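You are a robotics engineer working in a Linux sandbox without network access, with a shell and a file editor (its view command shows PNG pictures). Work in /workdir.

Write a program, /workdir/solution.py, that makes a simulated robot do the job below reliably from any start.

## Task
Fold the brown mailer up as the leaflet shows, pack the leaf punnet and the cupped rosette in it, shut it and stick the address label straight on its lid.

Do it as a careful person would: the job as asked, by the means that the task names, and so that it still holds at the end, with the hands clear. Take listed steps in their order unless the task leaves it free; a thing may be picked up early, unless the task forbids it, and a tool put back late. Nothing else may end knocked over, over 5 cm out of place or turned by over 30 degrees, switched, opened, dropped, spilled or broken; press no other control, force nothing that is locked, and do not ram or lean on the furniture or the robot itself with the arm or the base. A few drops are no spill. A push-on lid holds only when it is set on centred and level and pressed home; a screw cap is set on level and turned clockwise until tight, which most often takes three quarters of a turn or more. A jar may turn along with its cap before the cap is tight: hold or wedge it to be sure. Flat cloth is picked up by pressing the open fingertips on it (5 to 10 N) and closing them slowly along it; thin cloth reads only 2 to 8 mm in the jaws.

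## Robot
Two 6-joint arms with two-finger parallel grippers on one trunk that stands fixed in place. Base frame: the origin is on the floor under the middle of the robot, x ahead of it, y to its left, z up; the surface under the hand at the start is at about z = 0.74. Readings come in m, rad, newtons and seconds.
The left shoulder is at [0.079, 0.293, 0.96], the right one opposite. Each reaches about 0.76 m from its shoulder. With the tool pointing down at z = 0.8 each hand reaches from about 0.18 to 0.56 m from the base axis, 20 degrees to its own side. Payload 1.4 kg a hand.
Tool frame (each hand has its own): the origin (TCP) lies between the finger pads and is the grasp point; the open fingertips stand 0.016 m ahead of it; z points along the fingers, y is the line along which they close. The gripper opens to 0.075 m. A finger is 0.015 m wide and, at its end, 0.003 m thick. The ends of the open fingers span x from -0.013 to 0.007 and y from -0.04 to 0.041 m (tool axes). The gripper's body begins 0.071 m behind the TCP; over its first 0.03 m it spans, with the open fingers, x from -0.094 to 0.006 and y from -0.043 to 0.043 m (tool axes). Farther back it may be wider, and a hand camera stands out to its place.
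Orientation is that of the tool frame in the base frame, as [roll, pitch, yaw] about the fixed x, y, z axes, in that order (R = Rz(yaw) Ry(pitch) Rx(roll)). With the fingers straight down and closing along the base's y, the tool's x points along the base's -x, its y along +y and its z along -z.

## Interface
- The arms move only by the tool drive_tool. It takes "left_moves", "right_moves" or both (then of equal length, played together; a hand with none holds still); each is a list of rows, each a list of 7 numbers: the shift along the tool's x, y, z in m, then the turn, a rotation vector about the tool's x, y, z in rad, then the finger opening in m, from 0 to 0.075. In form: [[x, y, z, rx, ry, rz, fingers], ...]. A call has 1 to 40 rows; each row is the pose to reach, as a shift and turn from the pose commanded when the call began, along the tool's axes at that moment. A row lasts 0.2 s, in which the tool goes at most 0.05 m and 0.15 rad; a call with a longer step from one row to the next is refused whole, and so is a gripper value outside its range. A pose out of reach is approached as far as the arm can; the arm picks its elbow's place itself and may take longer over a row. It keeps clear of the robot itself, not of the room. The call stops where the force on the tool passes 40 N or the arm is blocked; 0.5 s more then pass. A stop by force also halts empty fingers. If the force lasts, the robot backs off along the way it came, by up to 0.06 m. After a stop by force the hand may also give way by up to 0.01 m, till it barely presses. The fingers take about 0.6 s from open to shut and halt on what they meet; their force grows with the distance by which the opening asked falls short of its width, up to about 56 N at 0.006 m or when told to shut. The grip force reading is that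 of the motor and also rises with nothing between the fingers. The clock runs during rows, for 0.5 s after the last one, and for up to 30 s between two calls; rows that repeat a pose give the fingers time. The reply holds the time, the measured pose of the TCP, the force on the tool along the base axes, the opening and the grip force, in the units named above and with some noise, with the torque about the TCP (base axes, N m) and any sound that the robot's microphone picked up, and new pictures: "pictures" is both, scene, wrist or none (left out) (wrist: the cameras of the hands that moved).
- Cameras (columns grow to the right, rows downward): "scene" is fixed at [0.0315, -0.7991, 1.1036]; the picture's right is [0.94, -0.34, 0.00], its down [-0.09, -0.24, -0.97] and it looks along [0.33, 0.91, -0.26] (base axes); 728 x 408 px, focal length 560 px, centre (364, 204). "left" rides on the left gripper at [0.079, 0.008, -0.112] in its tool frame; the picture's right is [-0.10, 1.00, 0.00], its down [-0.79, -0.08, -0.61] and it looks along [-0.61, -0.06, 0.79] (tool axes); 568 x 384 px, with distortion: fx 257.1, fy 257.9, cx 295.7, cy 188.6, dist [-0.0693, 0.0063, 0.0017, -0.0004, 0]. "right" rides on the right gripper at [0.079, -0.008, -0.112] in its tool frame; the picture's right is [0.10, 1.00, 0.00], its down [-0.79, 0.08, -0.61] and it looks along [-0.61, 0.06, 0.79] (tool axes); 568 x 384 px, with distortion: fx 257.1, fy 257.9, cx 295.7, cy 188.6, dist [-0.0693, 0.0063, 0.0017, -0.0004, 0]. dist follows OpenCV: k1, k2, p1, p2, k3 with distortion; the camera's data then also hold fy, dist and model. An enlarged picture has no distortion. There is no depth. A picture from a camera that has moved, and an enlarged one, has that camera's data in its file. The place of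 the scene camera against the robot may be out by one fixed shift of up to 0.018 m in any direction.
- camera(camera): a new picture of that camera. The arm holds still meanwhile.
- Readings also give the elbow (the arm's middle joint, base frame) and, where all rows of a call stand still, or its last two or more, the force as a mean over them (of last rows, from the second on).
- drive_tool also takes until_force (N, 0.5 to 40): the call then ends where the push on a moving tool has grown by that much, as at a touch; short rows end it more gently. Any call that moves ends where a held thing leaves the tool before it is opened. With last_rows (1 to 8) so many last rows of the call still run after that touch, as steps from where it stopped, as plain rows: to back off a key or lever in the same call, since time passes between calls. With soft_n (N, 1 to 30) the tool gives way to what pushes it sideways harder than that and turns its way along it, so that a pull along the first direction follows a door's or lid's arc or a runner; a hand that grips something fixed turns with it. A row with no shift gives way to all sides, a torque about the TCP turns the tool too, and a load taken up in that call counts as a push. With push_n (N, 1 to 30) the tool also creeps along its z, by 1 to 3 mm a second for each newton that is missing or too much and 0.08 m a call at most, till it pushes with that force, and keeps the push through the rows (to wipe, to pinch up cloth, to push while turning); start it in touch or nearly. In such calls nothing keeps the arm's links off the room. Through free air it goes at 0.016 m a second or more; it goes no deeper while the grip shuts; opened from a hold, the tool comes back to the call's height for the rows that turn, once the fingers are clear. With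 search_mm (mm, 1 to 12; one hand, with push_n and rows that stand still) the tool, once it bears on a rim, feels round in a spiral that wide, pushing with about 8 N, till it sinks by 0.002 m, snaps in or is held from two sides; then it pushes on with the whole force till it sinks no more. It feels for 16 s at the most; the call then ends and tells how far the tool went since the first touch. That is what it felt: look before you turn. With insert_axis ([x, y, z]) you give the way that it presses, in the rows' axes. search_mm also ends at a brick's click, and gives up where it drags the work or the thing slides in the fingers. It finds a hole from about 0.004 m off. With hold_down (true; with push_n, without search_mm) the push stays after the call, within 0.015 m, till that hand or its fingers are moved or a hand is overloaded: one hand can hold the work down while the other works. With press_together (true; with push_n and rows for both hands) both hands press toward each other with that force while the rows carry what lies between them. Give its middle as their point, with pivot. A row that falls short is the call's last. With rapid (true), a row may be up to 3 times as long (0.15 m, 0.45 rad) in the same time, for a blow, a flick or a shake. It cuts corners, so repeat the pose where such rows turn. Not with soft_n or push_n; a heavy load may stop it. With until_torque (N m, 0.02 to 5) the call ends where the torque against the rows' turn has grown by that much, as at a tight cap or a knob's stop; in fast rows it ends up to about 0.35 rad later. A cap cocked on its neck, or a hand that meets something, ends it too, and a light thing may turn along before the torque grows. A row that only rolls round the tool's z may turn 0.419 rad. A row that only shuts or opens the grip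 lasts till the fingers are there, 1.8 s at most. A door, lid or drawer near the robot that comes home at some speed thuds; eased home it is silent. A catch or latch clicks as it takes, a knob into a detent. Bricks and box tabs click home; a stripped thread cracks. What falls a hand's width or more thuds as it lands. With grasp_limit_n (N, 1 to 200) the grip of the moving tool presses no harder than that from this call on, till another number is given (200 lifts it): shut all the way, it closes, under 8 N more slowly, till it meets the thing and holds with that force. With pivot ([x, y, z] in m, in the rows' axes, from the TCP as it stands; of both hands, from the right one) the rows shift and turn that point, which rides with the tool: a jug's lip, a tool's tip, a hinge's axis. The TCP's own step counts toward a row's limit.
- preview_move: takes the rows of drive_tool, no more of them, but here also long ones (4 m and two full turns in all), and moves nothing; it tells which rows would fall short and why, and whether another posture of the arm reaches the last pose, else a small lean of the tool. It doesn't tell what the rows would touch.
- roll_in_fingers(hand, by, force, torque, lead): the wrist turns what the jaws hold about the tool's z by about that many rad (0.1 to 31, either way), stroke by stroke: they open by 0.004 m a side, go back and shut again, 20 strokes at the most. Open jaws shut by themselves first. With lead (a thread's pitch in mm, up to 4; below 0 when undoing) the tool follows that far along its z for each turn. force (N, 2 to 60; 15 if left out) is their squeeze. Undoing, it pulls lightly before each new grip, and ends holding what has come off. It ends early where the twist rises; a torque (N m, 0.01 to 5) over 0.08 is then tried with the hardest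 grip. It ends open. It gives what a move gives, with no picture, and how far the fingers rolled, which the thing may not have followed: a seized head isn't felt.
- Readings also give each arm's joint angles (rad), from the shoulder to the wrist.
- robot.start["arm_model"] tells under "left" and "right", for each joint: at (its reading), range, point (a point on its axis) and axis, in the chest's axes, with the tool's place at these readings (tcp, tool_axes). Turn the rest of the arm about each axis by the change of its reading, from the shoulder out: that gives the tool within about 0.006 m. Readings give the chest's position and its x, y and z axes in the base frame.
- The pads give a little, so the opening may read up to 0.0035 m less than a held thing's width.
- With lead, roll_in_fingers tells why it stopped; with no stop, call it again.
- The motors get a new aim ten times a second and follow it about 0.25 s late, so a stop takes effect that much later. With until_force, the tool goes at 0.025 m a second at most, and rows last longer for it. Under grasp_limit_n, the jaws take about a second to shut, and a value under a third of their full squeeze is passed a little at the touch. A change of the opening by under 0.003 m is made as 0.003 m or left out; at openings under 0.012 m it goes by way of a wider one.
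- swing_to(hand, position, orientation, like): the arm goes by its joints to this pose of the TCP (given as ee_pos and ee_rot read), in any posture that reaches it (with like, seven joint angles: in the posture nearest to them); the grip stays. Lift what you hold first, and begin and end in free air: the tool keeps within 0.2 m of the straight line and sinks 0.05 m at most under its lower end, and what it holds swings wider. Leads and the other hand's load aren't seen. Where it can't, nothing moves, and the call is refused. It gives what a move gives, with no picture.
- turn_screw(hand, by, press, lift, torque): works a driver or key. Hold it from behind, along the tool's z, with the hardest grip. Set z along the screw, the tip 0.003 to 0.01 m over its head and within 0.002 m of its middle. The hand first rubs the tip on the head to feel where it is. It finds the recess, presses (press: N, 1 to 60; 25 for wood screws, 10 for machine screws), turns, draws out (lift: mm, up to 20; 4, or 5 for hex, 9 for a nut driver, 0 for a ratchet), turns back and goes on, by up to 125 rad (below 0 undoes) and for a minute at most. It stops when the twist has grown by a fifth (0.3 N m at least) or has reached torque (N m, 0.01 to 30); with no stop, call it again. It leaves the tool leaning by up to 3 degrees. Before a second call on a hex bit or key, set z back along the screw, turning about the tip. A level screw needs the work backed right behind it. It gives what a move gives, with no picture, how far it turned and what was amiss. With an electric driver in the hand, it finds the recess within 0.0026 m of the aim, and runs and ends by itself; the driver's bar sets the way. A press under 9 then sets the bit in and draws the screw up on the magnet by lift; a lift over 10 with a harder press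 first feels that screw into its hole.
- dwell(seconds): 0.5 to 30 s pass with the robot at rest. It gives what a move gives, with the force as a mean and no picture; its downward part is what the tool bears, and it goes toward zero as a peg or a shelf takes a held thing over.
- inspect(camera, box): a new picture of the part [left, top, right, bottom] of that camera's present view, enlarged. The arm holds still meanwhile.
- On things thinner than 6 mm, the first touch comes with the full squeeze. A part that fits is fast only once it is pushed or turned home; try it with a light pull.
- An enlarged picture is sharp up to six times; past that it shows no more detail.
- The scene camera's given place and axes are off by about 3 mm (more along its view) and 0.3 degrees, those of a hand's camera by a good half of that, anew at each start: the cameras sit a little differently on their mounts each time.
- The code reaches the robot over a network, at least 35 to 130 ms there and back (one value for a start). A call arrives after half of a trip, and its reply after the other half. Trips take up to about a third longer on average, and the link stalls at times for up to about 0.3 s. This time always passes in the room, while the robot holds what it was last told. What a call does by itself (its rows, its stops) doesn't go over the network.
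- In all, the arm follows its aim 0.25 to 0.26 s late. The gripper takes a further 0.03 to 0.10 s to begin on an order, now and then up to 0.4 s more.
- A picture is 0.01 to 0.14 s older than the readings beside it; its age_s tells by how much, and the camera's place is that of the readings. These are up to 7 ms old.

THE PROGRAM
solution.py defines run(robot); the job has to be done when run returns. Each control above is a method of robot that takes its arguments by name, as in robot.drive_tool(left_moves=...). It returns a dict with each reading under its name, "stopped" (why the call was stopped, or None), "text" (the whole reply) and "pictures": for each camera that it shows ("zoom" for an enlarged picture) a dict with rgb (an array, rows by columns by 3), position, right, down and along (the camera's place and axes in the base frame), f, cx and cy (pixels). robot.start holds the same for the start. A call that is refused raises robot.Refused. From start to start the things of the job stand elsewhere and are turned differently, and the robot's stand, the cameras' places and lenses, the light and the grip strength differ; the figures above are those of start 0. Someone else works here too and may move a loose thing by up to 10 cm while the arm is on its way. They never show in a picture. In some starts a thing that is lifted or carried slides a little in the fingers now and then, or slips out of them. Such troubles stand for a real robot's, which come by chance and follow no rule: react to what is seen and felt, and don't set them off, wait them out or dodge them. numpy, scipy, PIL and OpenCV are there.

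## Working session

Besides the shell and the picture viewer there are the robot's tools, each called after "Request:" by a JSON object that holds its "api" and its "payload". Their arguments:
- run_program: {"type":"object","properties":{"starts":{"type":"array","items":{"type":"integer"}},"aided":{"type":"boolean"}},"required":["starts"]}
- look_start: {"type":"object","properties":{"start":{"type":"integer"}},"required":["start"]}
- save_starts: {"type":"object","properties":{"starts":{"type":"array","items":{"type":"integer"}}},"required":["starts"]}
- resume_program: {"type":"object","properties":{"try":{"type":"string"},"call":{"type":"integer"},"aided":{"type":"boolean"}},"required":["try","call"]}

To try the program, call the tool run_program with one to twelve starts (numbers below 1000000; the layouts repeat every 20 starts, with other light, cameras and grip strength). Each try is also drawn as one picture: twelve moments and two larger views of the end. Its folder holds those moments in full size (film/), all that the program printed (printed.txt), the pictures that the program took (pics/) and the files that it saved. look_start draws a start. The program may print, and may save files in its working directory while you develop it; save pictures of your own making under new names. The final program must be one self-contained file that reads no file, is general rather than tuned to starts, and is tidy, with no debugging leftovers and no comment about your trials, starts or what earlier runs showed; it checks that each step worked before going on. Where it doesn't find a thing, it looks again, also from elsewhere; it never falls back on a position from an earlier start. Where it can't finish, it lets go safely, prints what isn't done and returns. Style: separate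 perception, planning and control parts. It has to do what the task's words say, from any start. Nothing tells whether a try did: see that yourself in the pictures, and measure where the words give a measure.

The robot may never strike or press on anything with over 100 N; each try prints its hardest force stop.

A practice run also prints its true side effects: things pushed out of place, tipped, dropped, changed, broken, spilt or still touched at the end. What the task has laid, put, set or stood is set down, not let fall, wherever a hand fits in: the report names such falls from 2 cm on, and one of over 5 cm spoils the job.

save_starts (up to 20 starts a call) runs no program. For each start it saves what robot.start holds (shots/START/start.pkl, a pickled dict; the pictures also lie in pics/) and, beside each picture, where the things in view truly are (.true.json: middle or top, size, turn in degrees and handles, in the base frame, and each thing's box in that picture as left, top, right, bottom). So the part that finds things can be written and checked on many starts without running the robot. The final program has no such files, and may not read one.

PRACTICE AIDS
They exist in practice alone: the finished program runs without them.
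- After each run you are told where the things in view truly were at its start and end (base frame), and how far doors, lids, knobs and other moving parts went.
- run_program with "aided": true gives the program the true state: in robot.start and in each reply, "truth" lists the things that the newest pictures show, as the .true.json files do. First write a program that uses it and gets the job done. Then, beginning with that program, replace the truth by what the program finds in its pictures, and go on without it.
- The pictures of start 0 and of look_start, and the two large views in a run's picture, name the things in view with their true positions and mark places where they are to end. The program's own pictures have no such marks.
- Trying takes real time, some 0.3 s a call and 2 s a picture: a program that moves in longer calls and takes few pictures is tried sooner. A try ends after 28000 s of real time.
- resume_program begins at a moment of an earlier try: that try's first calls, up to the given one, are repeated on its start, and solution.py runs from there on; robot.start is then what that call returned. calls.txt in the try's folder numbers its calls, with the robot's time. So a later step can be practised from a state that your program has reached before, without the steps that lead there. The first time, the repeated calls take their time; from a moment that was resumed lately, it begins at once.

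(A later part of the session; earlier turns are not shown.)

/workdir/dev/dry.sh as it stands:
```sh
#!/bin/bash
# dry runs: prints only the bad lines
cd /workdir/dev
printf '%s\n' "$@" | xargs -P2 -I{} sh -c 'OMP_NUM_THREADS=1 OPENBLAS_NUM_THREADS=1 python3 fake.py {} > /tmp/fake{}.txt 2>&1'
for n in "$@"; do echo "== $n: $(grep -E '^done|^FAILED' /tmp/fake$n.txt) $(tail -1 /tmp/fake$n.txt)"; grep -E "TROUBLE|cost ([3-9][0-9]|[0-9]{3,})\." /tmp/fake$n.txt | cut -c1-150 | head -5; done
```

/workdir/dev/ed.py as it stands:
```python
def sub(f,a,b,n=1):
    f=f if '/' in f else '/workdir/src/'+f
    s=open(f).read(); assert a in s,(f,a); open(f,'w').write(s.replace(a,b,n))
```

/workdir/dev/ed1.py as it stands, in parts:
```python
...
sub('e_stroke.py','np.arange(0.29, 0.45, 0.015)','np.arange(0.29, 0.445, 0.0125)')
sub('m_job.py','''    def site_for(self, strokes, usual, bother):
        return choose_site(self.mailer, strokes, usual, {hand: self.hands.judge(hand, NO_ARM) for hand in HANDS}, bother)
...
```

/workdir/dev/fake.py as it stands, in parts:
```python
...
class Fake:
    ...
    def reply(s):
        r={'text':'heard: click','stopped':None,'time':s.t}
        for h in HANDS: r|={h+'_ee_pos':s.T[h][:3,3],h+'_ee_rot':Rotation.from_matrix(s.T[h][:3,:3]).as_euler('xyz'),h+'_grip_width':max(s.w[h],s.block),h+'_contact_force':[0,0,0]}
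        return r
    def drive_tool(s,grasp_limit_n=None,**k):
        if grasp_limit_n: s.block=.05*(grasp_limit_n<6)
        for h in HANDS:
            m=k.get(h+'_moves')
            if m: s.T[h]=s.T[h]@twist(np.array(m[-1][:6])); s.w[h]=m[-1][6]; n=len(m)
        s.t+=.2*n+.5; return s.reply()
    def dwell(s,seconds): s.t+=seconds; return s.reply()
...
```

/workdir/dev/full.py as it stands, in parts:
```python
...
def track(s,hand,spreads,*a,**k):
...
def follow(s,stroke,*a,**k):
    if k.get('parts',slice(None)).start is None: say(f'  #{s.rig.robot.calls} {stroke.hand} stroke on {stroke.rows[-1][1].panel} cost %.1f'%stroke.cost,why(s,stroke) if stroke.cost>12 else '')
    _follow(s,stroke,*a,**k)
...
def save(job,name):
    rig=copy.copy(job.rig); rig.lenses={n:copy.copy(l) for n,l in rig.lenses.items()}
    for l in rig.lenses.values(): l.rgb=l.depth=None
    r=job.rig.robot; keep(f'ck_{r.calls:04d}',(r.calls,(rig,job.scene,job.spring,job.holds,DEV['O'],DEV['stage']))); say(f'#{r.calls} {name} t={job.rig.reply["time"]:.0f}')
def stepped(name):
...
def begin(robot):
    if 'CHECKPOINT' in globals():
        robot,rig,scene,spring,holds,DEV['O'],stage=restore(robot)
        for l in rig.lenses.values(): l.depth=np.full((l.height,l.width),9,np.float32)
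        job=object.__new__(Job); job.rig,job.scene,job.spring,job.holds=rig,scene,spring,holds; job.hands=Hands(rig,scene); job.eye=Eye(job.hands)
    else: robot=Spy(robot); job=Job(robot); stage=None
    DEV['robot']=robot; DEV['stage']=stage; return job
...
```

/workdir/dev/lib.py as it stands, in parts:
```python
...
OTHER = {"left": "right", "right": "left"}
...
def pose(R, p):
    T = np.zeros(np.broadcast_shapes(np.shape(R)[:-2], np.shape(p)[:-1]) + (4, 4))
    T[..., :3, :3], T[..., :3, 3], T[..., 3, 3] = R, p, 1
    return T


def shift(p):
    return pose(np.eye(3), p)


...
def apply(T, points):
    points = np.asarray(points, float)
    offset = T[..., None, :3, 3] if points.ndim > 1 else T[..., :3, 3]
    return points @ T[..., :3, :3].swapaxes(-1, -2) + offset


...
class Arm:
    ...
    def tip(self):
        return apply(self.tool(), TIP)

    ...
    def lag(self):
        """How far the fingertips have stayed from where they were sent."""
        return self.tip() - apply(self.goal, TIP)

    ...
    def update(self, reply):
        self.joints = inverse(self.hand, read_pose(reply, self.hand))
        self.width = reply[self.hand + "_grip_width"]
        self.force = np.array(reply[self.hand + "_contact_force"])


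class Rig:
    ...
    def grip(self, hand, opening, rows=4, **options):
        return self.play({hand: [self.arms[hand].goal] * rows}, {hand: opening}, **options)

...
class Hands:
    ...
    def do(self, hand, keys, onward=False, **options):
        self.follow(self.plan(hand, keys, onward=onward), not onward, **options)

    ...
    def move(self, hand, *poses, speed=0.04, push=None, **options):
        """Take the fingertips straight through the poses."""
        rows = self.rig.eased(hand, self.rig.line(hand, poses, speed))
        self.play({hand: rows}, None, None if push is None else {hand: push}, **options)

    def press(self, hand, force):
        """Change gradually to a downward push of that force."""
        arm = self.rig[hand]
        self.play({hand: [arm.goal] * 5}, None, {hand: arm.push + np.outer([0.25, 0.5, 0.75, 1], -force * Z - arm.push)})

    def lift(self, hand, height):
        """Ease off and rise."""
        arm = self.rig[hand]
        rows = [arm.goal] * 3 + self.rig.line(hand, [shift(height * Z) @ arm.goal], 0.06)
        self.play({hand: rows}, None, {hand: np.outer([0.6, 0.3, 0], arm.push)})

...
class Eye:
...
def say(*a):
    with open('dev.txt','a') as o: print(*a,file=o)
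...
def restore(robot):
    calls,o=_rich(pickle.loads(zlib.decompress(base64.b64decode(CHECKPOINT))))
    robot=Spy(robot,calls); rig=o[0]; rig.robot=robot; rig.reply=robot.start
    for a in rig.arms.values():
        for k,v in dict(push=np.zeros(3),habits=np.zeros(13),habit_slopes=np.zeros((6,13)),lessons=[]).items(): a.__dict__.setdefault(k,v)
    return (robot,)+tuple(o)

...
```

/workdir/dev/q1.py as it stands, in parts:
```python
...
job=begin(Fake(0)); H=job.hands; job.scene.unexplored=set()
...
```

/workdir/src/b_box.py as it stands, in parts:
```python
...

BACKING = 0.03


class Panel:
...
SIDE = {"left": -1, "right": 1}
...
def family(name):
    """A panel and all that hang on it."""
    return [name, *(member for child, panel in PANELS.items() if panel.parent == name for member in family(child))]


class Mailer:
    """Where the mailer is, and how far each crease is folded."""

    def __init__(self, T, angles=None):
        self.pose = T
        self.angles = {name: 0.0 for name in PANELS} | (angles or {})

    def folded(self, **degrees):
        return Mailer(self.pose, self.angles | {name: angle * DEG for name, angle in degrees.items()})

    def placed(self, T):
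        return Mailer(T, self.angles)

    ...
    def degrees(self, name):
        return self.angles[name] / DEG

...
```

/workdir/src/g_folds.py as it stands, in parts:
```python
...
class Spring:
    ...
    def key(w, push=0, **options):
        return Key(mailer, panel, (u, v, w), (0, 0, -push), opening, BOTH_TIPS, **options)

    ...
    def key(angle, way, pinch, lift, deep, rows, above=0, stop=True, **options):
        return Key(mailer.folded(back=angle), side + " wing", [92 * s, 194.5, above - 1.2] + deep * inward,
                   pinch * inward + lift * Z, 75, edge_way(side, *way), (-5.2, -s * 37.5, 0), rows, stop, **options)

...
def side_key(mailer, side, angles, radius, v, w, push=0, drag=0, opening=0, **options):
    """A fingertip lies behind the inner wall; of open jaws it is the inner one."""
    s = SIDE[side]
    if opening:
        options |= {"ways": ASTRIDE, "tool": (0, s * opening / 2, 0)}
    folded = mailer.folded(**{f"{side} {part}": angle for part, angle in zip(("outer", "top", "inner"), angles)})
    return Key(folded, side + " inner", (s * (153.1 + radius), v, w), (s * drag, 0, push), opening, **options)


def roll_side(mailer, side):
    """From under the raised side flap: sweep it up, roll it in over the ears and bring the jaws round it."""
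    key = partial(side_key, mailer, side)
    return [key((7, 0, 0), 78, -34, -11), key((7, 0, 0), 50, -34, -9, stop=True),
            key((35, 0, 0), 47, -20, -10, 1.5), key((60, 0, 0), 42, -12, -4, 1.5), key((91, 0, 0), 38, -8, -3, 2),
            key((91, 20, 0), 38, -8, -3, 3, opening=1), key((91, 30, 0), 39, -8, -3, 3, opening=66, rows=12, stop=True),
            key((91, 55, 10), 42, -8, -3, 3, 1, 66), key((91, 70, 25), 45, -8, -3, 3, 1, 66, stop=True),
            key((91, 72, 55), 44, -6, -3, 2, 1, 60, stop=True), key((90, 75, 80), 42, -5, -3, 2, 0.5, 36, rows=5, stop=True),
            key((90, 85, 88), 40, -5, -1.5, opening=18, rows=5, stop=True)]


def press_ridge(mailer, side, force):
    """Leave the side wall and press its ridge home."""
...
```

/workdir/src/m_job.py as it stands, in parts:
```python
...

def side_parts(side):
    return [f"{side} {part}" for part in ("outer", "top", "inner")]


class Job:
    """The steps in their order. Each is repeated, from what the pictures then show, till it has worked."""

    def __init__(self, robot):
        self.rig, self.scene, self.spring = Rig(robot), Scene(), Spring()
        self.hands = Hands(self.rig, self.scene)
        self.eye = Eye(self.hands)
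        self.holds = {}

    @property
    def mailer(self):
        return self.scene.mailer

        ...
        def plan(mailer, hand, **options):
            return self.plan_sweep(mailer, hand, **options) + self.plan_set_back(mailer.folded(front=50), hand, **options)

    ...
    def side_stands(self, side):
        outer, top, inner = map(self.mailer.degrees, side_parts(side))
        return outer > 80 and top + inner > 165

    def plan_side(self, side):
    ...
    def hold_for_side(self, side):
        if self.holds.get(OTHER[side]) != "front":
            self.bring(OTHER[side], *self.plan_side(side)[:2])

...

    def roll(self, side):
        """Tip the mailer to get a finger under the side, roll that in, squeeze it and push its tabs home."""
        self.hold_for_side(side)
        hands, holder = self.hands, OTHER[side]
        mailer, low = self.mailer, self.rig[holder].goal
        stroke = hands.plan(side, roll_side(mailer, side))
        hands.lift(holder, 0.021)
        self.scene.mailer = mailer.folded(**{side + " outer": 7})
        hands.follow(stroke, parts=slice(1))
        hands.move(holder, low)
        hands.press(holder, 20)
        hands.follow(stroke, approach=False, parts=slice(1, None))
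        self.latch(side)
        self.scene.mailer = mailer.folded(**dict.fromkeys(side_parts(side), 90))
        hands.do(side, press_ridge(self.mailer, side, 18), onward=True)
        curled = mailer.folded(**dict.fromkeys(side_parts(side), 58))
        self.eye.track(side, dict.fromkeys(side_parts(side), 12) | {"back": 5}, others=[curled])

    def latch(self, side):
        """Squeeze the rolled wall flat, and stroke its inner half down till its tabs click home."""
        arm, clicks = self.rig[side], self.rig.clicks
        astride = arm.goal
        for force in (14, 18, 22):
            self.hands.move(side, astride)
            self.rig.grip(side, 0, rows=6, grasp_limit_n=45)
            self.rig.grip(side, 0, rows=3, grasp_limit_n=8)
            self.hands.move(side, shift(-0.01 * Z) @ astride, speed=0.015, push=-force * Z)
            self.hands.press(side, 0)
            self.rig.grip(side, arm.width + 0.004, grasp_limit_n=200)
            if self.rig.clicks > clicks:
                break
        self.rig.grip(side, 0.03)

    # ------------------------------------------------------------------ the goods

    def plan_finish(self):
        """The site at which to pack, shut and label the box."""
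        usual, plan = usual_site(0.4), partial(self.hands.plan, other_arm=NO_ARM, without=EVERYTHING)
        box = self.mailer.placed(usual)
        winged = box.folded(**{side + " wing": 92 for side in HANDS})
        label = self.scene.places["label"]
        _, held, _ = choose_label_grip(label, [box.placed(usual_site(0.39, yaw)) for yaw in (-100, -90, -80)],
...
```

View /tmp/tr.png

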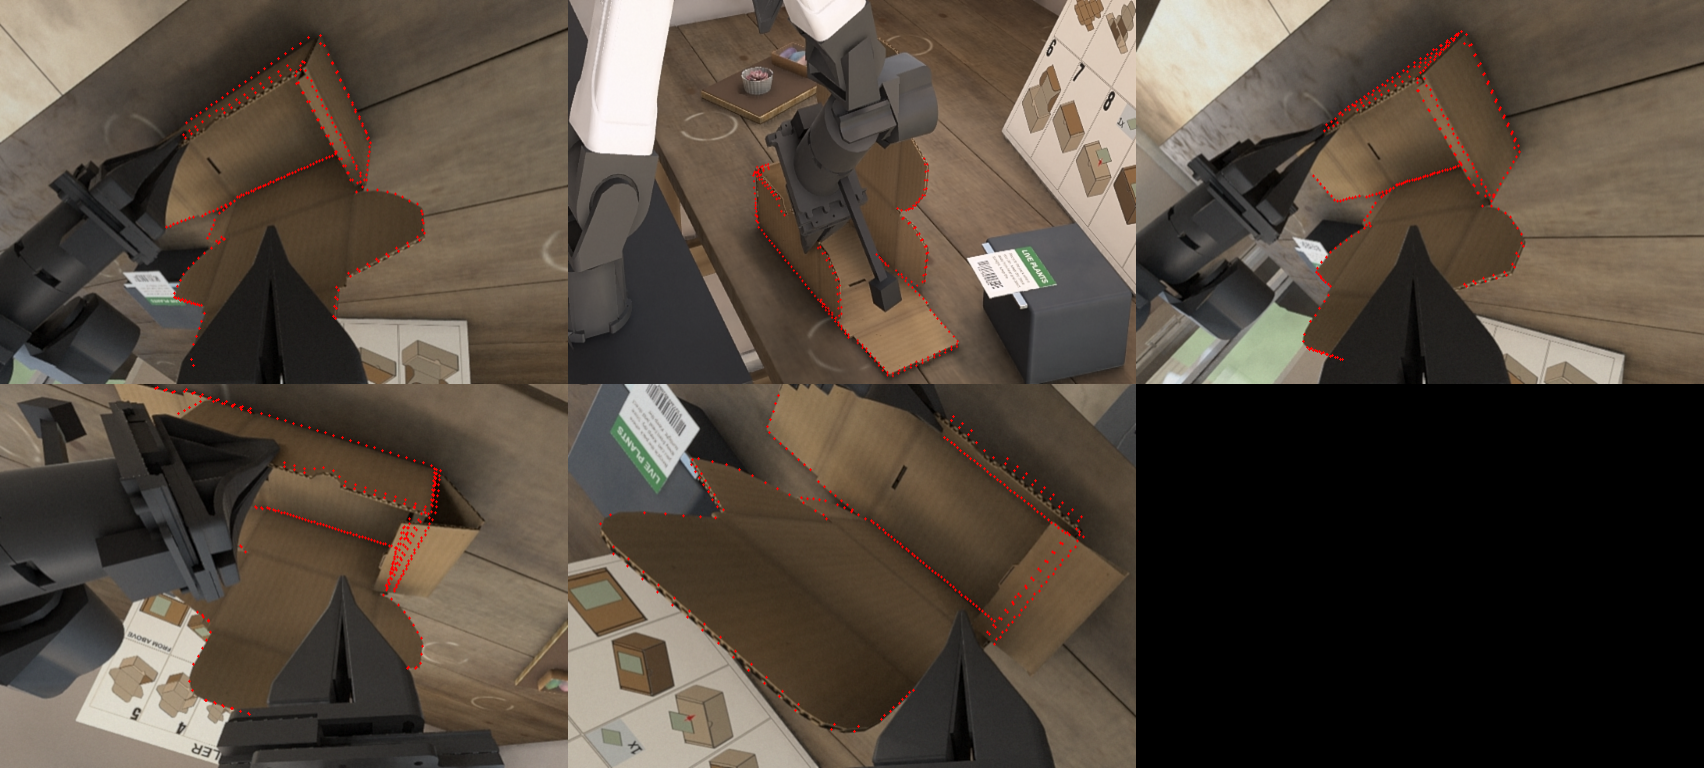

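```bash
cd /workdir/dev; python3 - <<'E'
from ed import sub
sub('g_folds.py','''    key = partial(side_key, mailer, side)
    return [key((7, 0, 0), 78, -34, -11), key((7, 0, 0), 50, -34, -9, stop=True),
            key((35, 0, 0), 47, -20, -10, 1.5), key((60, 0, 0), 42, -12, -4, 1.5), key((91, 0, 0), 38, -8, -3, 2),
            key((91, 20, 0), 38, -8, -3, 3, opening=1), key((91, 30, 0), 39, -8, -3, 3, opening=66, rows=12, stop=True),
            key((91, 55, 10), 42, -8, -3, 3, 1, 66), key((91, 70, 25), 45, -8, -3, 3, 1, 66, stop=True),
            key((91, 72, 55), 44, -6, -3, 2, 1, 60, stop=True), key((90, 75, 80), 42, -5, -3, 2, 0.5, 36, rows=5, stop=True),
            key((90, 85, 88), 40, -5, -1.5, opening=18, rows=5, stop=True)]
''','''    key, start = partial(side_key, mailer, side), [mailer.degrees(name) for name in side_parts(side)]
    closing = [key((91, 72, 55), 44, -6, -3, 2, 1, 60, stop=True), key((90, 75, 80), 42, -5, -3, 2, 0.5, 36, rows=5, stop=True),
               key((90, 85, 88), 40, -5, -1.5, opening=18, rows=5, stop=True)]
    if sum(start) > 235:
        return [key(start, -20, -5, -14, opening=36), key(start, 40, -5, -14, opening=36), closing[-1]]
    if sum(start) > 100:
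        return [key(start, 20, -8, -30, opening=66), key(start, 24, -8, -3, opening=66, settle=True), key(start, 24, -8, -1.5, 2, 1, 66, rows=3),
                key((91, start[1], start[2]), 30, -8, -1.5, 3, 2, 66, rows=8, stop=True), *closing]
    return [key((7, 0, 0), 78, -34, -11), key((7, 0, 0), 50, -34, -9, stop=True),
            key((35, 0, 0), 47, -20, -10, 1.5), key((60, 0, 0), 42, -12, -4, 1.5), key((91, 0, 0), 38, -8, -3, 2),
            key((91, 20, 0), 38, -8, -3, 3, opening=1), key((91, 30, 0), 39, -8, -3, 3, opening=66, rows=12, stop=True),
            key((91, 55, 10), 42, -8, -3, 3, 1, 66), key((91, 70, 25), 45, -8, -3, 3, 1, 66, stop=True), *closing]
''')
sub('g_folds.py','''    """From under the raised side flap: sweep it up, roll it in over the ears and bring the jaws round it."""''',
'''    """Sweep the raised side flap up, roll it in over the ears and bring the jaws round it; or go on from where it is."""''')
sub('m_job.py','''def side_parts(side):
    return [f"{side} {part}" for part in ("outer", "top", "inner")]


''','')
sub('b_box.py','''class Mailer:
''','''def side_parts(side):
    return family(side + " outer")


class Mailer:
''')
sub('g_folds.py','''    folded = mailer.folded(**{f"{side} {part}": angle for part, angle in zip(("outer", "top", "inner"), angles)})
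''','''    folded = mailer.folded(**dict(zip(side_parts(side), angles)))
''')
s=open('../src/m_job.py').read()
a=s.index('    def roll(self, side):'); b=s.index('    # ------------------------------------------------------------------ the goods')
s=s[:a]+'''    def roll(self, side):
        """Roll a side in, squeeze it and push its tabs home."""
        self.hold_for_side(side)
        hands, parts, clicks = self.hands, side_parts(side), self.rig.clicks
        stroke = hands.plan(side, roll_side(self.mailer, side))
        if stroke.rows[0][1].opening:
            hands.follow(stroke)
        else:
            self.reach_under(stroke)
            hands.follow(stroke, approach=False, parts=slice(1, None))
        self.scene.mailer = self.mailer.folded(**dict.fromkeys(parts, 90))
        for force in (14, 18, 22):
            self.latch(side, force)
            if self.rig.clicks > clicks:
                break
        self.rig.grip(side, 0.03)
        hands.do(side, press_ridge(self.mailer, side, 18), onward=True)
        if self.rig.clicks > clicks:
            self.latched.add(side)
        else:
            self.rig.dwell(20)
        self.eye.track(side, dict.fromkeys(parts, 12) | {"back": 5}, others=[self.mailer.folded(**dict.fromkeys(parts, 58))])

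    def reach_under(self, stroke):
        """Tip the held mailer while the stroke's finger gets under its side flap."""
        holder = OTHER[stroke.hand]
        low = self.rig[holder].goal
        self.hands.lift(holder, 0.021)
        self.scene.mailer = stroke.rows[0][1].mailer
        self.hands.follow(stroke, parts=slice(1))
        self.hands.move(holder, low)
        self.hands.press(holder, 20)

    def latch(self, side, force):
        """Squeeze the wall flat, which tells where it stands, and stroke its inner half down toward the slot."""
        arm, across = self.rig[side], self.mailer.pose[:3, 0]
        self.rig.grip(side, 0, rows=6, grasp_limit_n=45)
        self.rig.grip(side, 0, rows=3, grasp_limit_n=8)
        astride = shift(across * (across @ arm.lag())) @ arm.goal
        if WALL_WIDTH / 2 < arm.width < 1.5 * WALL_WIDTH:
            off = across @ (arm.tip() - apply(self.mailer.pose, SIDE[side] * RIDGE * X))
            self.scene.mailer = self.mailer.placed(shift(off * across) @ self.mailer.pose)
        self.hands.move(side, shift(-0.01 * Z) @ astride, speed=0.015, push=-force * Z)
        self.hands.press(side, 0)
        self.rig.grip(side, arm.width + 0.004, grasp_limit_n=200)
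        self.hands.move(side, astride)

'''+s[b:]
s=s.replace("        return outer > 80 and top + inner > 165\n","        return side in self.latched and outer > 80 and top + inner > 160\n")
s=s.replace("        self.holds = {}\n","        self.holds, self.latched = {}, set()\n")
open('../src/m_job.py','w').write(s)
sub('b_box.py','BACKING = 0.03\n','BACKING = 0.03\nRIDGE, WALL_WIDTH = 0.08, 0.0098\n')
s=open('full.py').read()
s=s.replace("(rig,job.scene,job.spring,job.holds,DEV['O'],DEV['stage'])","(rig,job.scene,job.spring,job.holds,DEV['O'],DEV['stage'],{k:v for k,v in job.__dict__.items() if k not in('rig','scene','spring','holds','hands','eye')})")
s=s.replace("robot,rig,scene,spring,holds,DEV['O'],stage=restore(robot)","robot,rig,scene,spring,holds,DEV['O'],stage,*more=restore(robot)")
s=s.replace("job.eye=Eye(job.hands)\n","job.eye=Eye(job.hands); job.latched=set(); job.__dict__.update(*more)\n")
s+='''
_latch=Job.latch
def latch(s,side,force):
    a=s.mailer.pose[:3,3]; _latch(s,side,force); say('  latch w%.1f moved %.1f'%(s.rig[side].width*1000-4,(s.mailer.pose[:3,3]-a)@s.mailer.pose[:3,0]*1000))
Job.latch=latch
'''
open('full.py','w').write(s)
s=open('fake.py').read().replace("r={'text':'heard: click','stopped':None","r={'text':'heard: click'*(s.block==.009),'stopped':None").replace("s.block=.05*(grasp_limit_n<6)","s.block=.05*(grasp_limit_n<6)+.009*(grasp_limit_n==8)")
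open('fake.py','w').write(s)
E
python3 build.py; ./dry.sh 2 5; cat r1.py; python3 build.py full.py r1.py
```

```text
== 2: done sticking the label on #307 end real 75 t=935
== 5: done sticking the label on #346 end real 94 t=1036
  TROUBLE the right arm finds no free way
USE_TRUTH=False
```

Request:
{"api": "run_program", "payload": {"starts": [1,2,3,4,6,8], "aided": true}}

```text
start 1: the program ran to its end; ended at 1569 s after 506 calls; force stops 1, the hardest at 42 N; side effects: post box front is still touched; picture: runs/105_start1/film.png
truly, at the start (base frame, m): brown mailer middle [0.282, -0.097, 0.741], turned -84.0 degrees; leaf punnet middle [0.357, 0.23, 0.76], turned -59.0 degrees; brown mailer inside top [0.286, -0.096, 0.743], turned -84.0 degrees; cupped rosette middle [0.442, 0.282, 0.763], turned -59.0 degrees; address label middle [0.419, -0.427, 0.815], turned -106.0 degrees; brown mailer right back ear middle [0.371, -0.189, 0.741], turned to 0.0 degrees (shut 90.0, open 0.0); brown mailer right outer wall middle [0.294, -0.211, 0.741], turned to -0.0 degrees (shut 90.0, open 0.0); brown mailer left inner wall middle [0.264, 0.086, 0.741], turned to -0.0 degrees (shut 90.0, open 0.0); brown mailer right wall top middle [0.298, -0.246, 0.741], turned to -0.0 degrees (shut 90.0, open 0.0); brown mailer left wall top middle [0.267, 0.052, 0.741], turned to -0.0 degrees (shut 90.0, open 0.0); brown mailer back wall middle [0.363, -0.088, 0.741], turned to -0.0 degrees (shut 90.0, open 0.0); brown mailer right inner wall middle [0.301, -0.28, 0.741], turned to -0.0 degrees (shut 90.0, open 0.0); brown mailer right lid wing middle [0.45, -0.175, 0.741], turned to 0.0 degrees (shut 90.0, open 0.0); brown mailer left outer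 wall middle [0.271, 0.018, 0.741], turned to -0.0 degrees (shut 90.0, open 0.0); brown mailer left back ear middle [0.351, 0.012, 0.741], turned to 0.0 degrees (shut 90.0, open 0.0); brown mailer right front ear middle [0.214, -0.206, 0.741], turned to -0.0 degrees (shut 90.0, open 0.0)
truly, at the end (base frame, m): brown mailer middle [0.384, -0.182, 0.742], turned -89.0 degrees; leaf punnet middle [0.357, 0.232, 0.76], turned -58.0 degrees; cupped rosette middle [0.442, 0.284, 0.763], turned -59.0 degrees; address label middle [0.419, -0.427, 0.815], turned -106.0 degrees; brown mailer front wall middle [0.335, -0.183, 0.773], turned to 90.3 degrees (shut 90.0, open 0.0); brown mailer tuck flap middle [0.41, -0.182, 0.925], turned to -0.2 degrees (shut 90.0, open 0.0); brown mailer right inner wall middle [0.385, -0.259, 0.773], turned to 84.8 degrees (shut 90.0, open 0.0); brown mailer right outer wall middle [0.385, -0.266, 0.773], turned to 89.6 degrees (shut 90.0, open 0.0); brown mailer right wall top middle [0.385, -0.263, 0.804], turned to 94.5 degrees (shut 90.0, open 0.0); brown mailer lid middle [0.424, -0.182, 0.851], turned to 11.2 degrees (shut 90.0, open 0.0); brown mailer left lid wing middle [0.433, -0.089, 0.853], turned to -26.1 degrees (shut 90.0, open 0.0); brown mailer back wall middle [0.433, -0.182, 0.773], turned to 89.5 degrees (shut 90.0, open 0.0); brown mailer right lid wing middle [0.426, -0.277, 0.851], turned to 1.1 degrees (shut 90.0, open 0.0); brown mailer left front ear middle [0.355, -0.103, 0.771], turned to 88.7 degrees (shut 90.0, open 0.0); brown mailer left back ear middle [0.41, -0.101, 0.772], turned to 86.0 degrees (shut 90.0, open 0.0); brown mailer left outer wall middle [0.382, -0.068, 0.748], turned to 11.9 degrees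 (shut 90.0, open 0.0)
truly, parts that move: brown mailer right back ear turns from 90 (shut) to 0 (open) degrees: 0 at the start, -28.8 to 161.2 on the way, 89.4 at the end; brown mailer right outer wall turns from 90 (shut) to 0 (open) degrees: -0 at the start, -0 to 90.5 on the way, 89.6 at the end; brown mailer left inner wall turns from 90 (shut) to 0 (open) degrees: -0 at the start, -0 to 19.7 on the way, 5.2 at the end; brown mailer right wall top turns from 90 (shut) to 0 (open) degrees: -0 at the start, -0.2 to 97.1 on the way, 94.5 at the end; brown mailer left wall top turns from 90 (shut) to 0 (open) degrees: -0 at the start, -0.5 to 104.2 on the way, 52.1 at the end; brown mailer back wall turns from 90 (shut) to 0 (open) degrees: -0 at the start, -0 to 148.6 on the way, 89.5 at the end; brown mailer right inner wall turns from 90 (shut) to 0 (open) degrees: -0 at the start, -0 to 109.8 on the way, 84.8 at the end; brown mailer right lid wing turns from 90 (shut) to 0 (open) degrees: 0 at the start, 0 to 11.1 on the way, 1.1 at the end
the left wall: the left arm was stopped on its way; looking again
the left wall: the front wall is not between the fingers; looking again
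FAILED in folding the sides Trouble('the left wall did not work')

start 2: the program ran to its end; ended at 1346 s after 430 calls; force stops 1, the hardest at 42 N; side effects: post box front is still touched; picture: runs/105_start2/film.png
truly, at the start (base frame, m): brown mailer middle [0.344, 0.043, 0.741], turned -61.0 degrees; leaf punnet middle [0.445, 0.315, 0.76], turned 88.0 degrees; brown mailer inside top [0.347, 0.045, 0.743], turned -61.0 degrees; cupped rosette middle [0.345, 0.32, 0.763], turned 88.0 degrees; address label middle [0.473, -0.264, 0.815], turned -121.0 degrees; brown mailer front wall middle [0.273, 0.005, 0.741], turned to 0.0 degrees (shut 90.0, open 0.0); brown mailer left inner wall middle [0.255, 0.204, 0.741], turned to -0.0 degrees (shut 90.0, open 0.0); brown mailer left back ear middle [0.364, 0.17, 0.741], turned to 0.0 degrees (shut 90.0, open 0.0); brown mailer right front ear middle [0.323, -0.084, 0.741], turned to -0.0 degrees (shut 90.0, open 0.0); brown mailer left wall top middle [0.272, 0.174, 0.741], turned to -0.0 degrees (shut 90.0, open 0.0); brown mailer left outer wall middle [0.288, 0.144, 0.741], turned to -0.0 degrees (shut 90.0, open 0.0); small brown potting board middle [0.395, 0.317, 0.746], turned 88.0 degrees; brown mailer left lid wing middle [0.437, 0.203, 0.741], turned to 0.0 degrees (shut 90.0, open 0.0); brown mailer left front ear middle [0.226, 0.094, 0.741], turned to -0.0 degrees (shut 90.0, open 0.0); brown mailer right outer wall middle [0.399, -0.058, 0.741], turned to -0.0 degrees (shut 90.0, open 0.0); brown mailer right wall top middle [0.416, -0.088, 0.741], turned to -0.0 degrees (shut 90.0, open 0.0)
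truly, at the end (base frame, m): brown mailer middle [0.414, 0.025, 0.742], turned -82.0 degrees; leaf punnet middle [0.445, 0.316, 0.76], turned 87.0 degrees; brown mailer inside top [0.418, 0.026, 0.743], turned -82.0 degrees; cupped rosette middle [0.345, 0.32, 0.763], turned 87.0 degrees; address label middle [0.473, -0.264, 0.815], turned -121.0 degrees; brown mailer right front ear middle [0.379, -0.082, 0.771], turned to -1.2 degrees (shut 90.0, open 0.0); brown mailer front wall middle [0.365, 0.018, 0.773], turned to 89.2 degrees (shut 90.0, open 0.0); brown mailer tuck flap middle [0.476, 0.034, 0.927], turned to -0.0 degrees (shut 90.0, open 0.0); brown mailer right outer wall middle [0.43, -0.089, 0.742], turned to 0.6 degrees (shut 90.0, open 0.0); brown mailer right back ear middle [0.484, -0.067, 0.771], turned to -13.6 degrees (shut 90.0, open 0.0); brown mailer back wall middle [0.464, 0.032, 0.773], turned to 86.6 degrees (shut 90.0, open 0.0); brown mailer right wall top middle [0.435, -0.123, 0.742], turned to -0.1 degrees (shut 90.0, open 0.0); brown mailer left lid wing middle [0.457, 0.127, 0.851], turned to -1.3 degrees (shut 90.0, open 0.0); brown mailer right lid wing middle [0.483, -0.061, 0.851], turned to 0.0 degrees (shut 90.0, open 0.0); brown mailer lid middle [0.47, 0.033, 0.852], turned to -1.1 degrees (shut 90.0, open 0.0); brown mailer left front ear middle [0.375, 0.097, 0.772], turned to 97.6 degrees (shut 90.0, open 0.0)
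truly, parts that move: brown mailer front wall turns from 90 (shut) to 0 (open) degrees: 0 at the start, 0 to 97.1 on the way, 89.2 at the end; brown mailer left inner wall turns from 90 (shut) to 0 (open) degrees: -0 at the start, -0.1 to 128.3 on the way, 71.6 at the end; brown mailer left back ear turns from 90 (shut) to 0 (open) degrees: 0 at the start, -29.6 to 157.4 on the way, 90.7 at the end; brown mailer right front ear turns from 90 (shut) to 0 (open) degrees: -0 at the start, -5.9 to -0 on the way, -1.2 at the end; brown mailer left wall top turns from 90 (shut) to 0 (open) degrees: -0 at the start, -6.4 to 96.7 on the way, 23 at the end; brown mailer left outer wall turns from 90 (shut) to 0 (open) degrees: -0 at the start, -0 to 91.2 on the way, 14.3 at the end; brown mailer left lid wing turns from 90 (shut) to 0 (open) degrees: 0 at the start, -1.4 to 11.5 on the way, -1.3 at the end; brown mailer left front ear turns from 90 (shut) to 0 (open) degrees: -0 at the start, -1.4 to 172 on the way, 97.6 at the end
the left wall: a move was stopped: None; looking again
the left wall: a move was stopped: stopped in row 6 (left hand): the force on the tool passed its limit at 42 N (the readings are from after the stop); the commanded pose is now the measured one; looking again
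FAILED in folding the sides Trouble('the left wall did not work')

start 3: the program ran to its end; ended at 2059 s after 865 calls; force stops 0; side effects: none; picture: runs/105_start3/film.png
truly, at the start (base frame, m): brown mailer middle [0.401, -0.031, 0.741], turned -115.0 degrees; leaf punnet middle [0.506, 0.306, 0.76], turned 120.0 degrees; brown mailer inside top [0.405, -0.033, 0.743], turned -115.0 degrees; cupped rosette middle [0.419, 0.256, 0.763], turned 120.0 degrees; address label middle [0.467, -0.353, 0.815], turned -100.0 degrees; brown mailer right front ear middle [0.287, -0.089, 0.741], turned to -0.0 degrees (shut 90.0, open 0.0); brown mailer right outer wall middle [0.352, -0.135, 0.741], turned to -0.0 degrees (shut 90.0, open 0.0); brown mailer right wall top middle [0.337, -0.167, 0.741], turned to -0.0 degrees (shut 90.0, open 0.0); brown mailer right inner wall middle [0.323, -0.198, 0.741], turned to -0.0 degrees (shut 90.0, open 0.0); brown mailer front wall middle [0.329, 0.003, 0.741], turned to 0.0 degrees (shut 90.0, open 0.0); brown mailer right back ear middle [0.43, -0.157, 0.741], turned to 0.0 degrees (shut 90.0, open 0.0); brown mailer back wall middle [0.474, -0.066, 0.741], turned to -0.0 degrees (shut 90.0, open 0.0); brown mailer left front ear middle [0.373, 0.094, 0.741], turned to -0.0 degrees (shut 90.0, open 0.0); brown mailer right lid wing middle [0.505, -0.185, 0.741], turned to 0.0 degrees (shut 90.0, open 0.0); brown mailer left outer wall middle [0.45, 0.073, 0.741], turned to -0.0 degrees (shut 90.0, open 0.0); brown mailer left wall top middle [0.465, 0.104, 0.741], turned to -0.0 degrees (shut 90.0, open 0.0)
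truly, at the end (base frame, m): brown mailer middle [0.367, 0.017, 0.741], turned -89.0 degrees; leaf punnet middle [0.37, -0.008, 0.751], turned -175.0 degrees; cupped rosette middle [0.38, 0.061, 0.754], turned -165.0 degrees; address label middle [0.467, -0.353, 0.815], turned -100.0 degrees; brown mailer left lid wing middle [0.363, 0.087, 0.812], turned to 93.9 degrees (shut 90.0, open 0.0); brown mailer tuck flap middle [0.312, 0.016, 0.846], turned to 59.9 degrees (shut 90.0, open 0.0); brown mailer left wall top middle [0.366, 0.097, 0.805], turned to 84.2 degrees (shut 90.0, open 0.0); brown mailer lid middle [0.376, 0.017, 0.832], turned to 54.2 degrees (shut 90.0, open 0.0); brown mailer left front ear middle [0.339, 0.097, 0.771], turned to 89.4 degrees (shut 90.0, open 0.0); brown mailer left inner wall middle [0.366, 0.093, 0.775], turned to 95.1 degrees (shut 90.0, open 0.0); brown mailer left outer wall middle [0.366, 0.1, 0.773], turned to 89.6 degrees (shut 90.0, open 0.0); brown mailer front wall middle [0.319, 0.016, 0.773], turned to 90.9 degrees (shut 90.0, open 0.0); brown mailer back wall middle [0.416, 0.017, 0.773], turned to 91.1 degrees (shut 90.0, open 0.0); brown mailer right lid wing middle [0.364, -0.054, 0.812], turned to 92.0 degrees (shut 90.0, open 0.0); brown mailer right wall top middle [0.368, -0.063, 0.805], turned to 89.0 degrees (shut 90.0, open 0.0); brown mailer right outer wall middle [0.368, -0.067, 0.773], turned to 89.6 degrees (shut 90.0, open 0.0)
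truly, parts that move: brown mailer right front ear turns from 90 (shut) to 0 (open) degrees: -0 at the start, -5.8 to 164.7 on the way, 89.9 at the end; brown mailer right outer wall turns from 90 (shut) to 0 (open) degrees: -0 at the start, -0.1 to 90.6 on the way, 89.6 at the end; brown mailer right wall top turns from 90 (shut) to 0 (open) degrees: -0 at the start, -0.2 to 98.1 on the way, 89 at the end; brown mailer right inner wall turns from 90 (shut) to 0 (open) degrees: -0 at the start, -0 to 100.7 on the way, 90.4 at the end; brown mailer front wall turns from 90 (shut) to 0 (open) degrees: 0 at the start, 0 to 96.4 on the way, 90.9 at the end; brown mailer right back ear turns from 90 (shut) to 0 (open) degrees: 0 at the start, -27.8 to 161.7 on the way, 89.8 at the end; brown mailer back wall turns from 90 (shut) to 0 (open) degrees: -0 at the start, -0 to 148.3 on the way, 91.1 at the end; brown mailer left front ear turns from 90 (shut) to 0 (open) degrees: -0 at the start, -1.4 to 162.3 on the way, 89.4 at the end
the left back ear fold: the front wall is not between the fingers; looking again
FAILED in shutting the lid Trouble('shutting the lid did not work')

start 4: the program ran to its end; ended at 667 s after 238 calls; force stops 0; side effects: none; picture: runs/105_start4/film.png
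truly, at the start (base frame, m): brown mailer middle [0.319, -0.107, 0.741], turned -66.0 degrees; leaf punnet middle [0.431, 0.259, 0.76], turned 173.0 degrees; brown mailer inside top [0.323, -0.105, 0.743], turned -66.0 degrees; cupped rosette middle [0.419, 0.16, 0.763], turned 173.0 degrees; address label middle [0.345, -0.481, 0.815], turned -77.0 degrees; brown mailer left back ear middle [0.35, 0.018, 0.741], turned to 0.0 degrees (shut 90.0, open 0.0); brown mailer left inner wall middle [0.245, 0.061, 0.741], turned to -0.0 degrees (shut 90.0, open 0.0); brown mailer left wall top middle [0.258, 0.03, 0.741], turned to -0.0 degrees (shut 90.0, open 0.0); brown mailer left outer wall middle [0.273, -0.002, 0.741], turned to -0.0 degrees (shut 90.0, open 0.0); brown mailer left lid wing middle [0.426, 0.045, 0.741], turned to 0.0 degrees (shut 90.0, open 0.0); brown mailer right front ear middle [0.288, -0.232, 0.741], turned to -0.0 degrees (shut 90.0, open 0.0); brown mailer right outer wall middle [0.366, -0.212, 0.741], turned to -0.0 degrees (shut 90.0, open 0.0); small brown potting board middle [0.425, 0.21, 0.746], turned 173.0 degrees; brown mailer right wall top middle [0.38, -0.244, 0.741], turned to -0.0 degrees (shut 90.0, open 0.0); brown mailer right inner wall middle [0.394, -0.275, 0.741], turned to -0.0 degrees (shut 90.0, open 0.0); brown mailer back wall middle [0.393, -0.074, 0.741], turned to -0.0 degrees (shut 90.0, open 0.0)
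truly, at the end (base frame, m): brown mailer middle [0.328, -0.027, 0.741], turned -76.0 degrees; leaf punnet middle [0.431, 0.259, 0.76], turned 173.0 degrees; brown mailer inside top [0.332, -0.026, 0.743], turned -76.0 degrees; cupped rosette middle [0.419, 0.16, 0.763], turned 173.0 degrees; address label middle [0.345, -0.481, 0.815], turned -77.0 degrees; brown mailer right lid wing middle [0.416, -0.104, 0.85], turned to 1.2 degrees (shut 90.0, open 0.0); brown mailer right front ear middle [0.285, -0.142, 0.764], turned to -1.3 degrees (shut 90.0, open 0.0); brown mailer right back ear middle [0.408, -0.112, 0.77], turned to -8.9 degrees (shut 90.0, open 0.0); brown mailer right wall top middle [0.364, -0.173, 0.742], turned to -0.3 degrees (shut 90.0, open 0.0); brown mailer tuck flap middle [0.406, -0.008, 0.924], turned to -0.0 degrees (shut 90.0, open 0.0); brown mailer right outer wall middle [0.356, -0.139, 0.742], turned to 0.1 degrees (shut 90.0, open 0.0); brown mailer right inner wall middle [0.372, -0.206, 0.742], turned to 0.0 degrees (shut 90.0, open 0.0); brown mailer lid middle [0.394, -0.011, 0.85], turned to 0.5 degrees (shut 90.0, open 0.0); brown mailer front wall middle [0.261, -0.044, 0.765], turned to 48.6 degrees (shut 90.0, open 0.0); brown mailer back wall middle [0.381, -0.014, 0.773], turned to 80.0 degrees (shut 90.0, open 0.0); brown mailer left lid wing middle [0.371, 0.081, 0.85], turned to 0.3 degrees (shut 90.0, open 0.0)
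truly, parts that move: brown mailer left back ear turns from 90 (shut) to 0 (open) degrees: 0 at the start, -21.6 to 0 on the way, -7.5 at the end; brown mailer left inner wall turns from 90 (shut) to 0 (open) degrees: -0 at the start, -0 to -0 on the way, -0 at the end; brown mailer left wall top turns from 90 (shut) to 0 (open) degrees: -0 at the start, -0 to 0.1 on the way, 0.1 at the end; brown mailer left outer wall turns from 90 (shut) to 0 (open) degrees: -0 at the start, -0 to 3.4 on the way, 0.3 at the end; brown mailer left lid wing turns from 90 (shut) to 0 (open) degrees: 0 at the start, 0 to 0.4 on the way, 0.3 at the end; brown mailer right front ear turns from 90 (shut) to 0 (open) degrees: -0 at the start, -5.9 to -0 on the way, -1.3 at the end; brown mailer right outer wall turns from 90 (shut) to 0 (open) degrees: -0 at the start, -0.1 to 4.7 on the way, 0.1 at the end; brown mailer right wall top turns from 90 (shut) to 0 (open) degrees: -0 at the start, -0.3 to -0 on the way, -0.3 at the end
the right back ear fold: a move was stopped: None; looking again
the right back ear fold: the left hand has no room for its next stroke; looking again
the right back ear fold: the left hand has no room for its next stroke; looking again
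the right back ear fold: the left hand has no room for its next stroke; looking again
FAILED in folding the sides Trouble('the right back ear fold did not work')

start 6: the program ran to its end; ended at 1668 s after 562 calls; force stops 1, the hardest at 42 N; side effects: none; picture: runs/105_start6/film.png
truly, at the start (base frame, m): brown mailer middle [0.308, -0.117, 0.741], turned -65.0 degrees; leaf punnet middle [0.289, 0.263, 0.76], turned -106.0 degrees; brown mailer inside top [0.312, -0.115, 0.743], turned -65.0 degrees; cupped rosette middle [0.386, 0.236, 0.763], turned -106.0 degrees; address label middle [0.333, -0.387, 0.815], turned -119.0 degrees; brown mailer left inner wall middle [0.23, 0.05, 0.741], turned to -0.0 degrees (shut 90.0, open 0.0); brown mailer left wall top middle [0.245, 0.019, 0.741], turned to -0.0 degrees (shut 90.0, open 0.0); brown mailer right outer wall middle [0.357, -0.221, 0.741], turned to -0.0 degrees (shut 90.0, open 0.0); brown mailer right back ear middle [0.423, -0.175, 0.741], turned to 0.0 degrees (shut 90.0, open 0.0); brown mailer left outer wall middle [0.259, -0.012, 0.741], turned to -0.0 degrees (shut 90.0, open 0.0); brown mailer right wall top middle [0.372, -0.252, 0.741], turned to -0.0 degrees (shut 90.0, open 0.0); brown mailer left back ear middle [0.337, 0.009, 0.741], turned to 0.0 degrees (shut 90.0, open 0.0); brown mailer back wall middle [0.381, -0.082, 0.741], turned to -0.0 degrees (shut 90.0, open 0.0); brown mailer right front ear middle [0.28, -0.242, 0.741], turned to -0.0 degrees (shut 90.0, open 0.0); brown mailer right inner wall middle [0.386, -0.283, 0.741], turned to -0.0 degrees (shut 90.0, open 0.0); brown mailer front wall middle [0.236, -0.151, 0.741], turned to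 0.0 degrees (shut 90.0, open 0.0)
truly, at the end (base frame, m): brown mailer middle [0.341, -0.172, 0.741], turned -103.0 degrees; leaf punnet middle [0.3, 0.288, 0.76], turned -86.0 degrees; brown mailer inside top [0.345, -0.173, 0.743], turned -103.0 degrees; cupped rosette middle [0.399, 0.294, 0.763], turned -86.0 degrees; address label middle [0.333, -0.387, 0.815], turned -119.0 degrees; brown mailer tuck flap middle [0.354, -0.175, 0.921], turned to -6.9 degrees (shut 90.0, open 0.0); brown mailer lid middle [0.375, -0.18, 0.849], turned to 20.8 degrees (shut 90.0, open 0.0); brown mailer right lid wing middle [0.354, -0.273, 0.849], turned to -1.3 degrees (shut 90.0, open 0.0); brown mailer left lid wing middle [0.411, -0.1, 0.855], turned to -50.9 degrees (shut 90.0, open 0.0); brown mailer right wall top middle [0.323, -0.25, 0.804], turned to 93.9 degrees (shut 90.0, open 0.0); brown mailer back wall middle [0.39, -0.183, 0.773], turned to 88.7 degrees (shut 90.0, open 0.0); brown mailer right inner wall middle [0.324, -0.247, 0.773], turned to 85.5 degrees (shut 90.0, open 0.0); brown mailer front wall middle [0.293, -0.161, 0.773], turned to 89.6 degrees (shut 90.0, open 0.0); brown mailer right outer wall middle [0.322, -0.254, 0.773], turned to 89.6 degrees (shut 90.0, open 0.0); brown mailer right back ear middle [0.351, -0.257, 0.772], turned to 89.4 degrees (shut 90.0, open 0.0); brown mailer left inner wall middle [0.373, -0.038, 0.822], turned to 4.0 degrees (shut 90.0, open 0.0)
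truly, parts that move: brown mailer left inner wall turns from 90 (shut) to 0 (open) degrees: -0 at the start, -0 to 11 on the way, 4 at the end; brown mailer left wall top turns from 90 (shut) to 0 (open) degrees: -0 at the start, -0.1 to 51.5 on the way, 24.9 at the end; brown mailer right outer wall turns from 90 (shut) to 0 (open) degrees: -0 at the start, -0.1 to 90.5 on the way, 89.6 at the end; brown mailer right back ear turns from 90 (shut) to 0 (open) degrees: 0 at the start, -26.3 to 159.5 on the way, 89.4 at the end; brown mailer left outer wall turns from 90 (shut) to 0 (open) degrees: -0 at the start, -0 to 85.8 on the way, 62.9 at the end; brown mailer right wall top turns from 90 (shut) to 0 (open) degrees: -0 at the start, -0.5 to 96.7 on the way, 93.9 at the end; brown mailer left back ear turns from 90 (shut) to 0 (open) degrees: 0 at the start, -26.3 to 154 on the way, 91.7 at the end; brown mailer back wall turns from 90 (shut) to 0 (open) degrees: -0 at the start, -0 to 147.3 on the way, 88.7 at the end
the right back ear fold: the front wall is not between the fingers; looking again
the left back ear fold: the front wall is not between the fingers; looking again
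the left wall: the left hand has no room for its next stroke; looking again
the left wall: the left arm was stopped on its way; looking again
the left wall: the mailer is not where it was expected; looking again
the left wall: a move was stopped: None; looking again
FAILED in folding the sides Trouble('the left wall did not work')

start 8: the program ran to its end; ended at 2348 s after 905 calls; force stops 0; side effects: none; picture: runs/105_start8/film.png
truly, at the start (base frame, m): brown mailer middle [0.324, -0.048, 0.741], turned -126.0 degrees; leaf punnet middle [0.538, 0.393, 0.76], turned -176.0 degrees; brown mailer inside top [0.327, -0.05, 0.743], turned -126.0 degrees; cupped rosette middle [0.544, 0.293, 0.763], turned -176.0 degrees; address label middle [0.374, -0.317, 0.815], turned -90.0 degrees; brown mailer back wall middle [0.389, -0.095, 0.741], turned to -0.0 degrees (shut 90.0, open 0.0); brown mailer right outer wall middle [0.256, -0.14, 0.741], turned to -0.0 degrees (shut 90.0, open 0.0); brown mailer right back ear middle [0.328, -0.176, 0.741], turned to 0.0 degrees (shut 90.0, open 0.0); brown mailer left front ear middle [0.32, 0.081, 0.741], turned to -0.0 degrees (shut 90.0, open 0.0); brown mailer right wall top middle [0.235, -0.169, 0.741], turned to -0.0 degrees (shut 90.0, open 0.0); brown mailer front wall middle [0.259, 0.0, 0.741], turned to 0.0 degrees (shut 90.0, open 0.0); brown mailer left inner wall middle [0.432, 0.101, 0.741], turned to -0.0 degrees (shut 90.0, open 0.0); brown mailer right front ear middle [0.2, -0.083, 0.741], turned to -0.0 degrees (shut 90.0, open 0.0); brown mailer left wall top middle [0.412, 0.074, 0.741], turned to -0.0 degrees (shut 90.0, open 0.0); brown mailer lid middle [0.452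, -0.142, 0.741], turned to -0.0 degrees (shut 90.0, open 0.0); brown mailer right lid wing middle [0.396, -0.218, 0.741], turned to 0.0 degrees (shut 90.0, open 0.0)
truly, at the end (base frame, m): brown mailer middle [0.384, 0.014, 0.741], turned -98.0 degrees; leaf punnet middle [0.38, -0.017, 0.751], turned 177.0 degrees; cupped rosette middle [0.412, 0.044, 0.755], turned -19.0 degrees; address label middle [0.374, -0.317, 0.815], turned -90.0 degrees; brown mailer lid middle [0.393, 0.012, 0.832], turned to 54.4 degrees (shut 90.0, open 0.0); brown mailer tuck flap middle [0.329, 0.021, 0.847], turned to 59.7 degrees (shut 90.0, open 0.0); brown mailer left lid wing middle [0.39, 0.084, 0.813], turned to 93.5 degrees (shut 90.0, open 0.0); brown mailer left wall top middle [0.395, 0.093, 0.804], turned to 92.5 degrees (shut 90.0, open 0.0); brown mailer right lid wing middle [0.371, -0.057, 0.812], turned to 91.5 degrees (shut 90.0, open 0.0); brown mailer back wall middle [0.432, 0.007, 0.773], turned to 90.8 degrees (shut 90.0, open 0.0); brown mailer right wall top middle [0.373, -0.066, 0.804], turned to 93.5 degrees (shut 90.0, open 0.0); brown mailer left inner wall middle [0.394, 0.089, 0.774], turned to 86.8 degrees (shut 90.0, open 0.0); brown mailer left outer wall middle [0.395, 0.096, 0.773], turned to 89.6 degrees (shut 90.0, open 0.0); brown mailer front wall middle [0.336, 0.02, 0.773], turned to 90.6 degrees (shut 90.0, open 0.0); brown mailer left front ear middle [0.367, 0.097, 0.771], turned to 89.4 degrees (shut 90.0, open 0.0); brown mailer right inner wall middle [0.373, -0.062, 0.773], turned to 85.8 degrees (shut 90.0, open 0.0)
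truly, parts that move: brown mailer back wall turns from 90 (shut) to 0 (open) degrees: -0 at the start, -0 to 148.8 on the way, 90.8 at the end; brown mailer right outer wall turns from 90 (shut) to 0 (open) degrees: -0 at the start, -0.1 to 90.4 on the way, 89.6 at the end; brown mailer right back ear turns from 90 (shut) to 0 (open) degrees: 0 at the start, -29.8 to 152.4 on the way, 89.4 at the end; brown mailer left front ear turns from 90 (shut) to 0 (open) degrees: -0 at the start, -0.8 to 158.9 on the way, 89.4 at the end; brown mailer right wall top turns from 90 (shut) to 0 (open) degrees: -0 at the start, -0.3 to 98.3 on the way, 93.5 at the end; brown mailer front wall turns from 90 (shut) to 0 (open) degrees: 0 at the start, 0 to 106.5 on the way, 90.6 at the end; brown mailer left inner wall turns from 90 (shut) to 0 (open) degrees: -0 at the start, -0 to 111 on the way, 86.8 at the end; brown mailer right front ear turns from 90 (shut) to 0 (open) degrees: -0 at the start, -5.6 to 156.9 on the way, 89.4 at the end
FAILED in shutting the lid Trouble('shutting the lid did not work')
```

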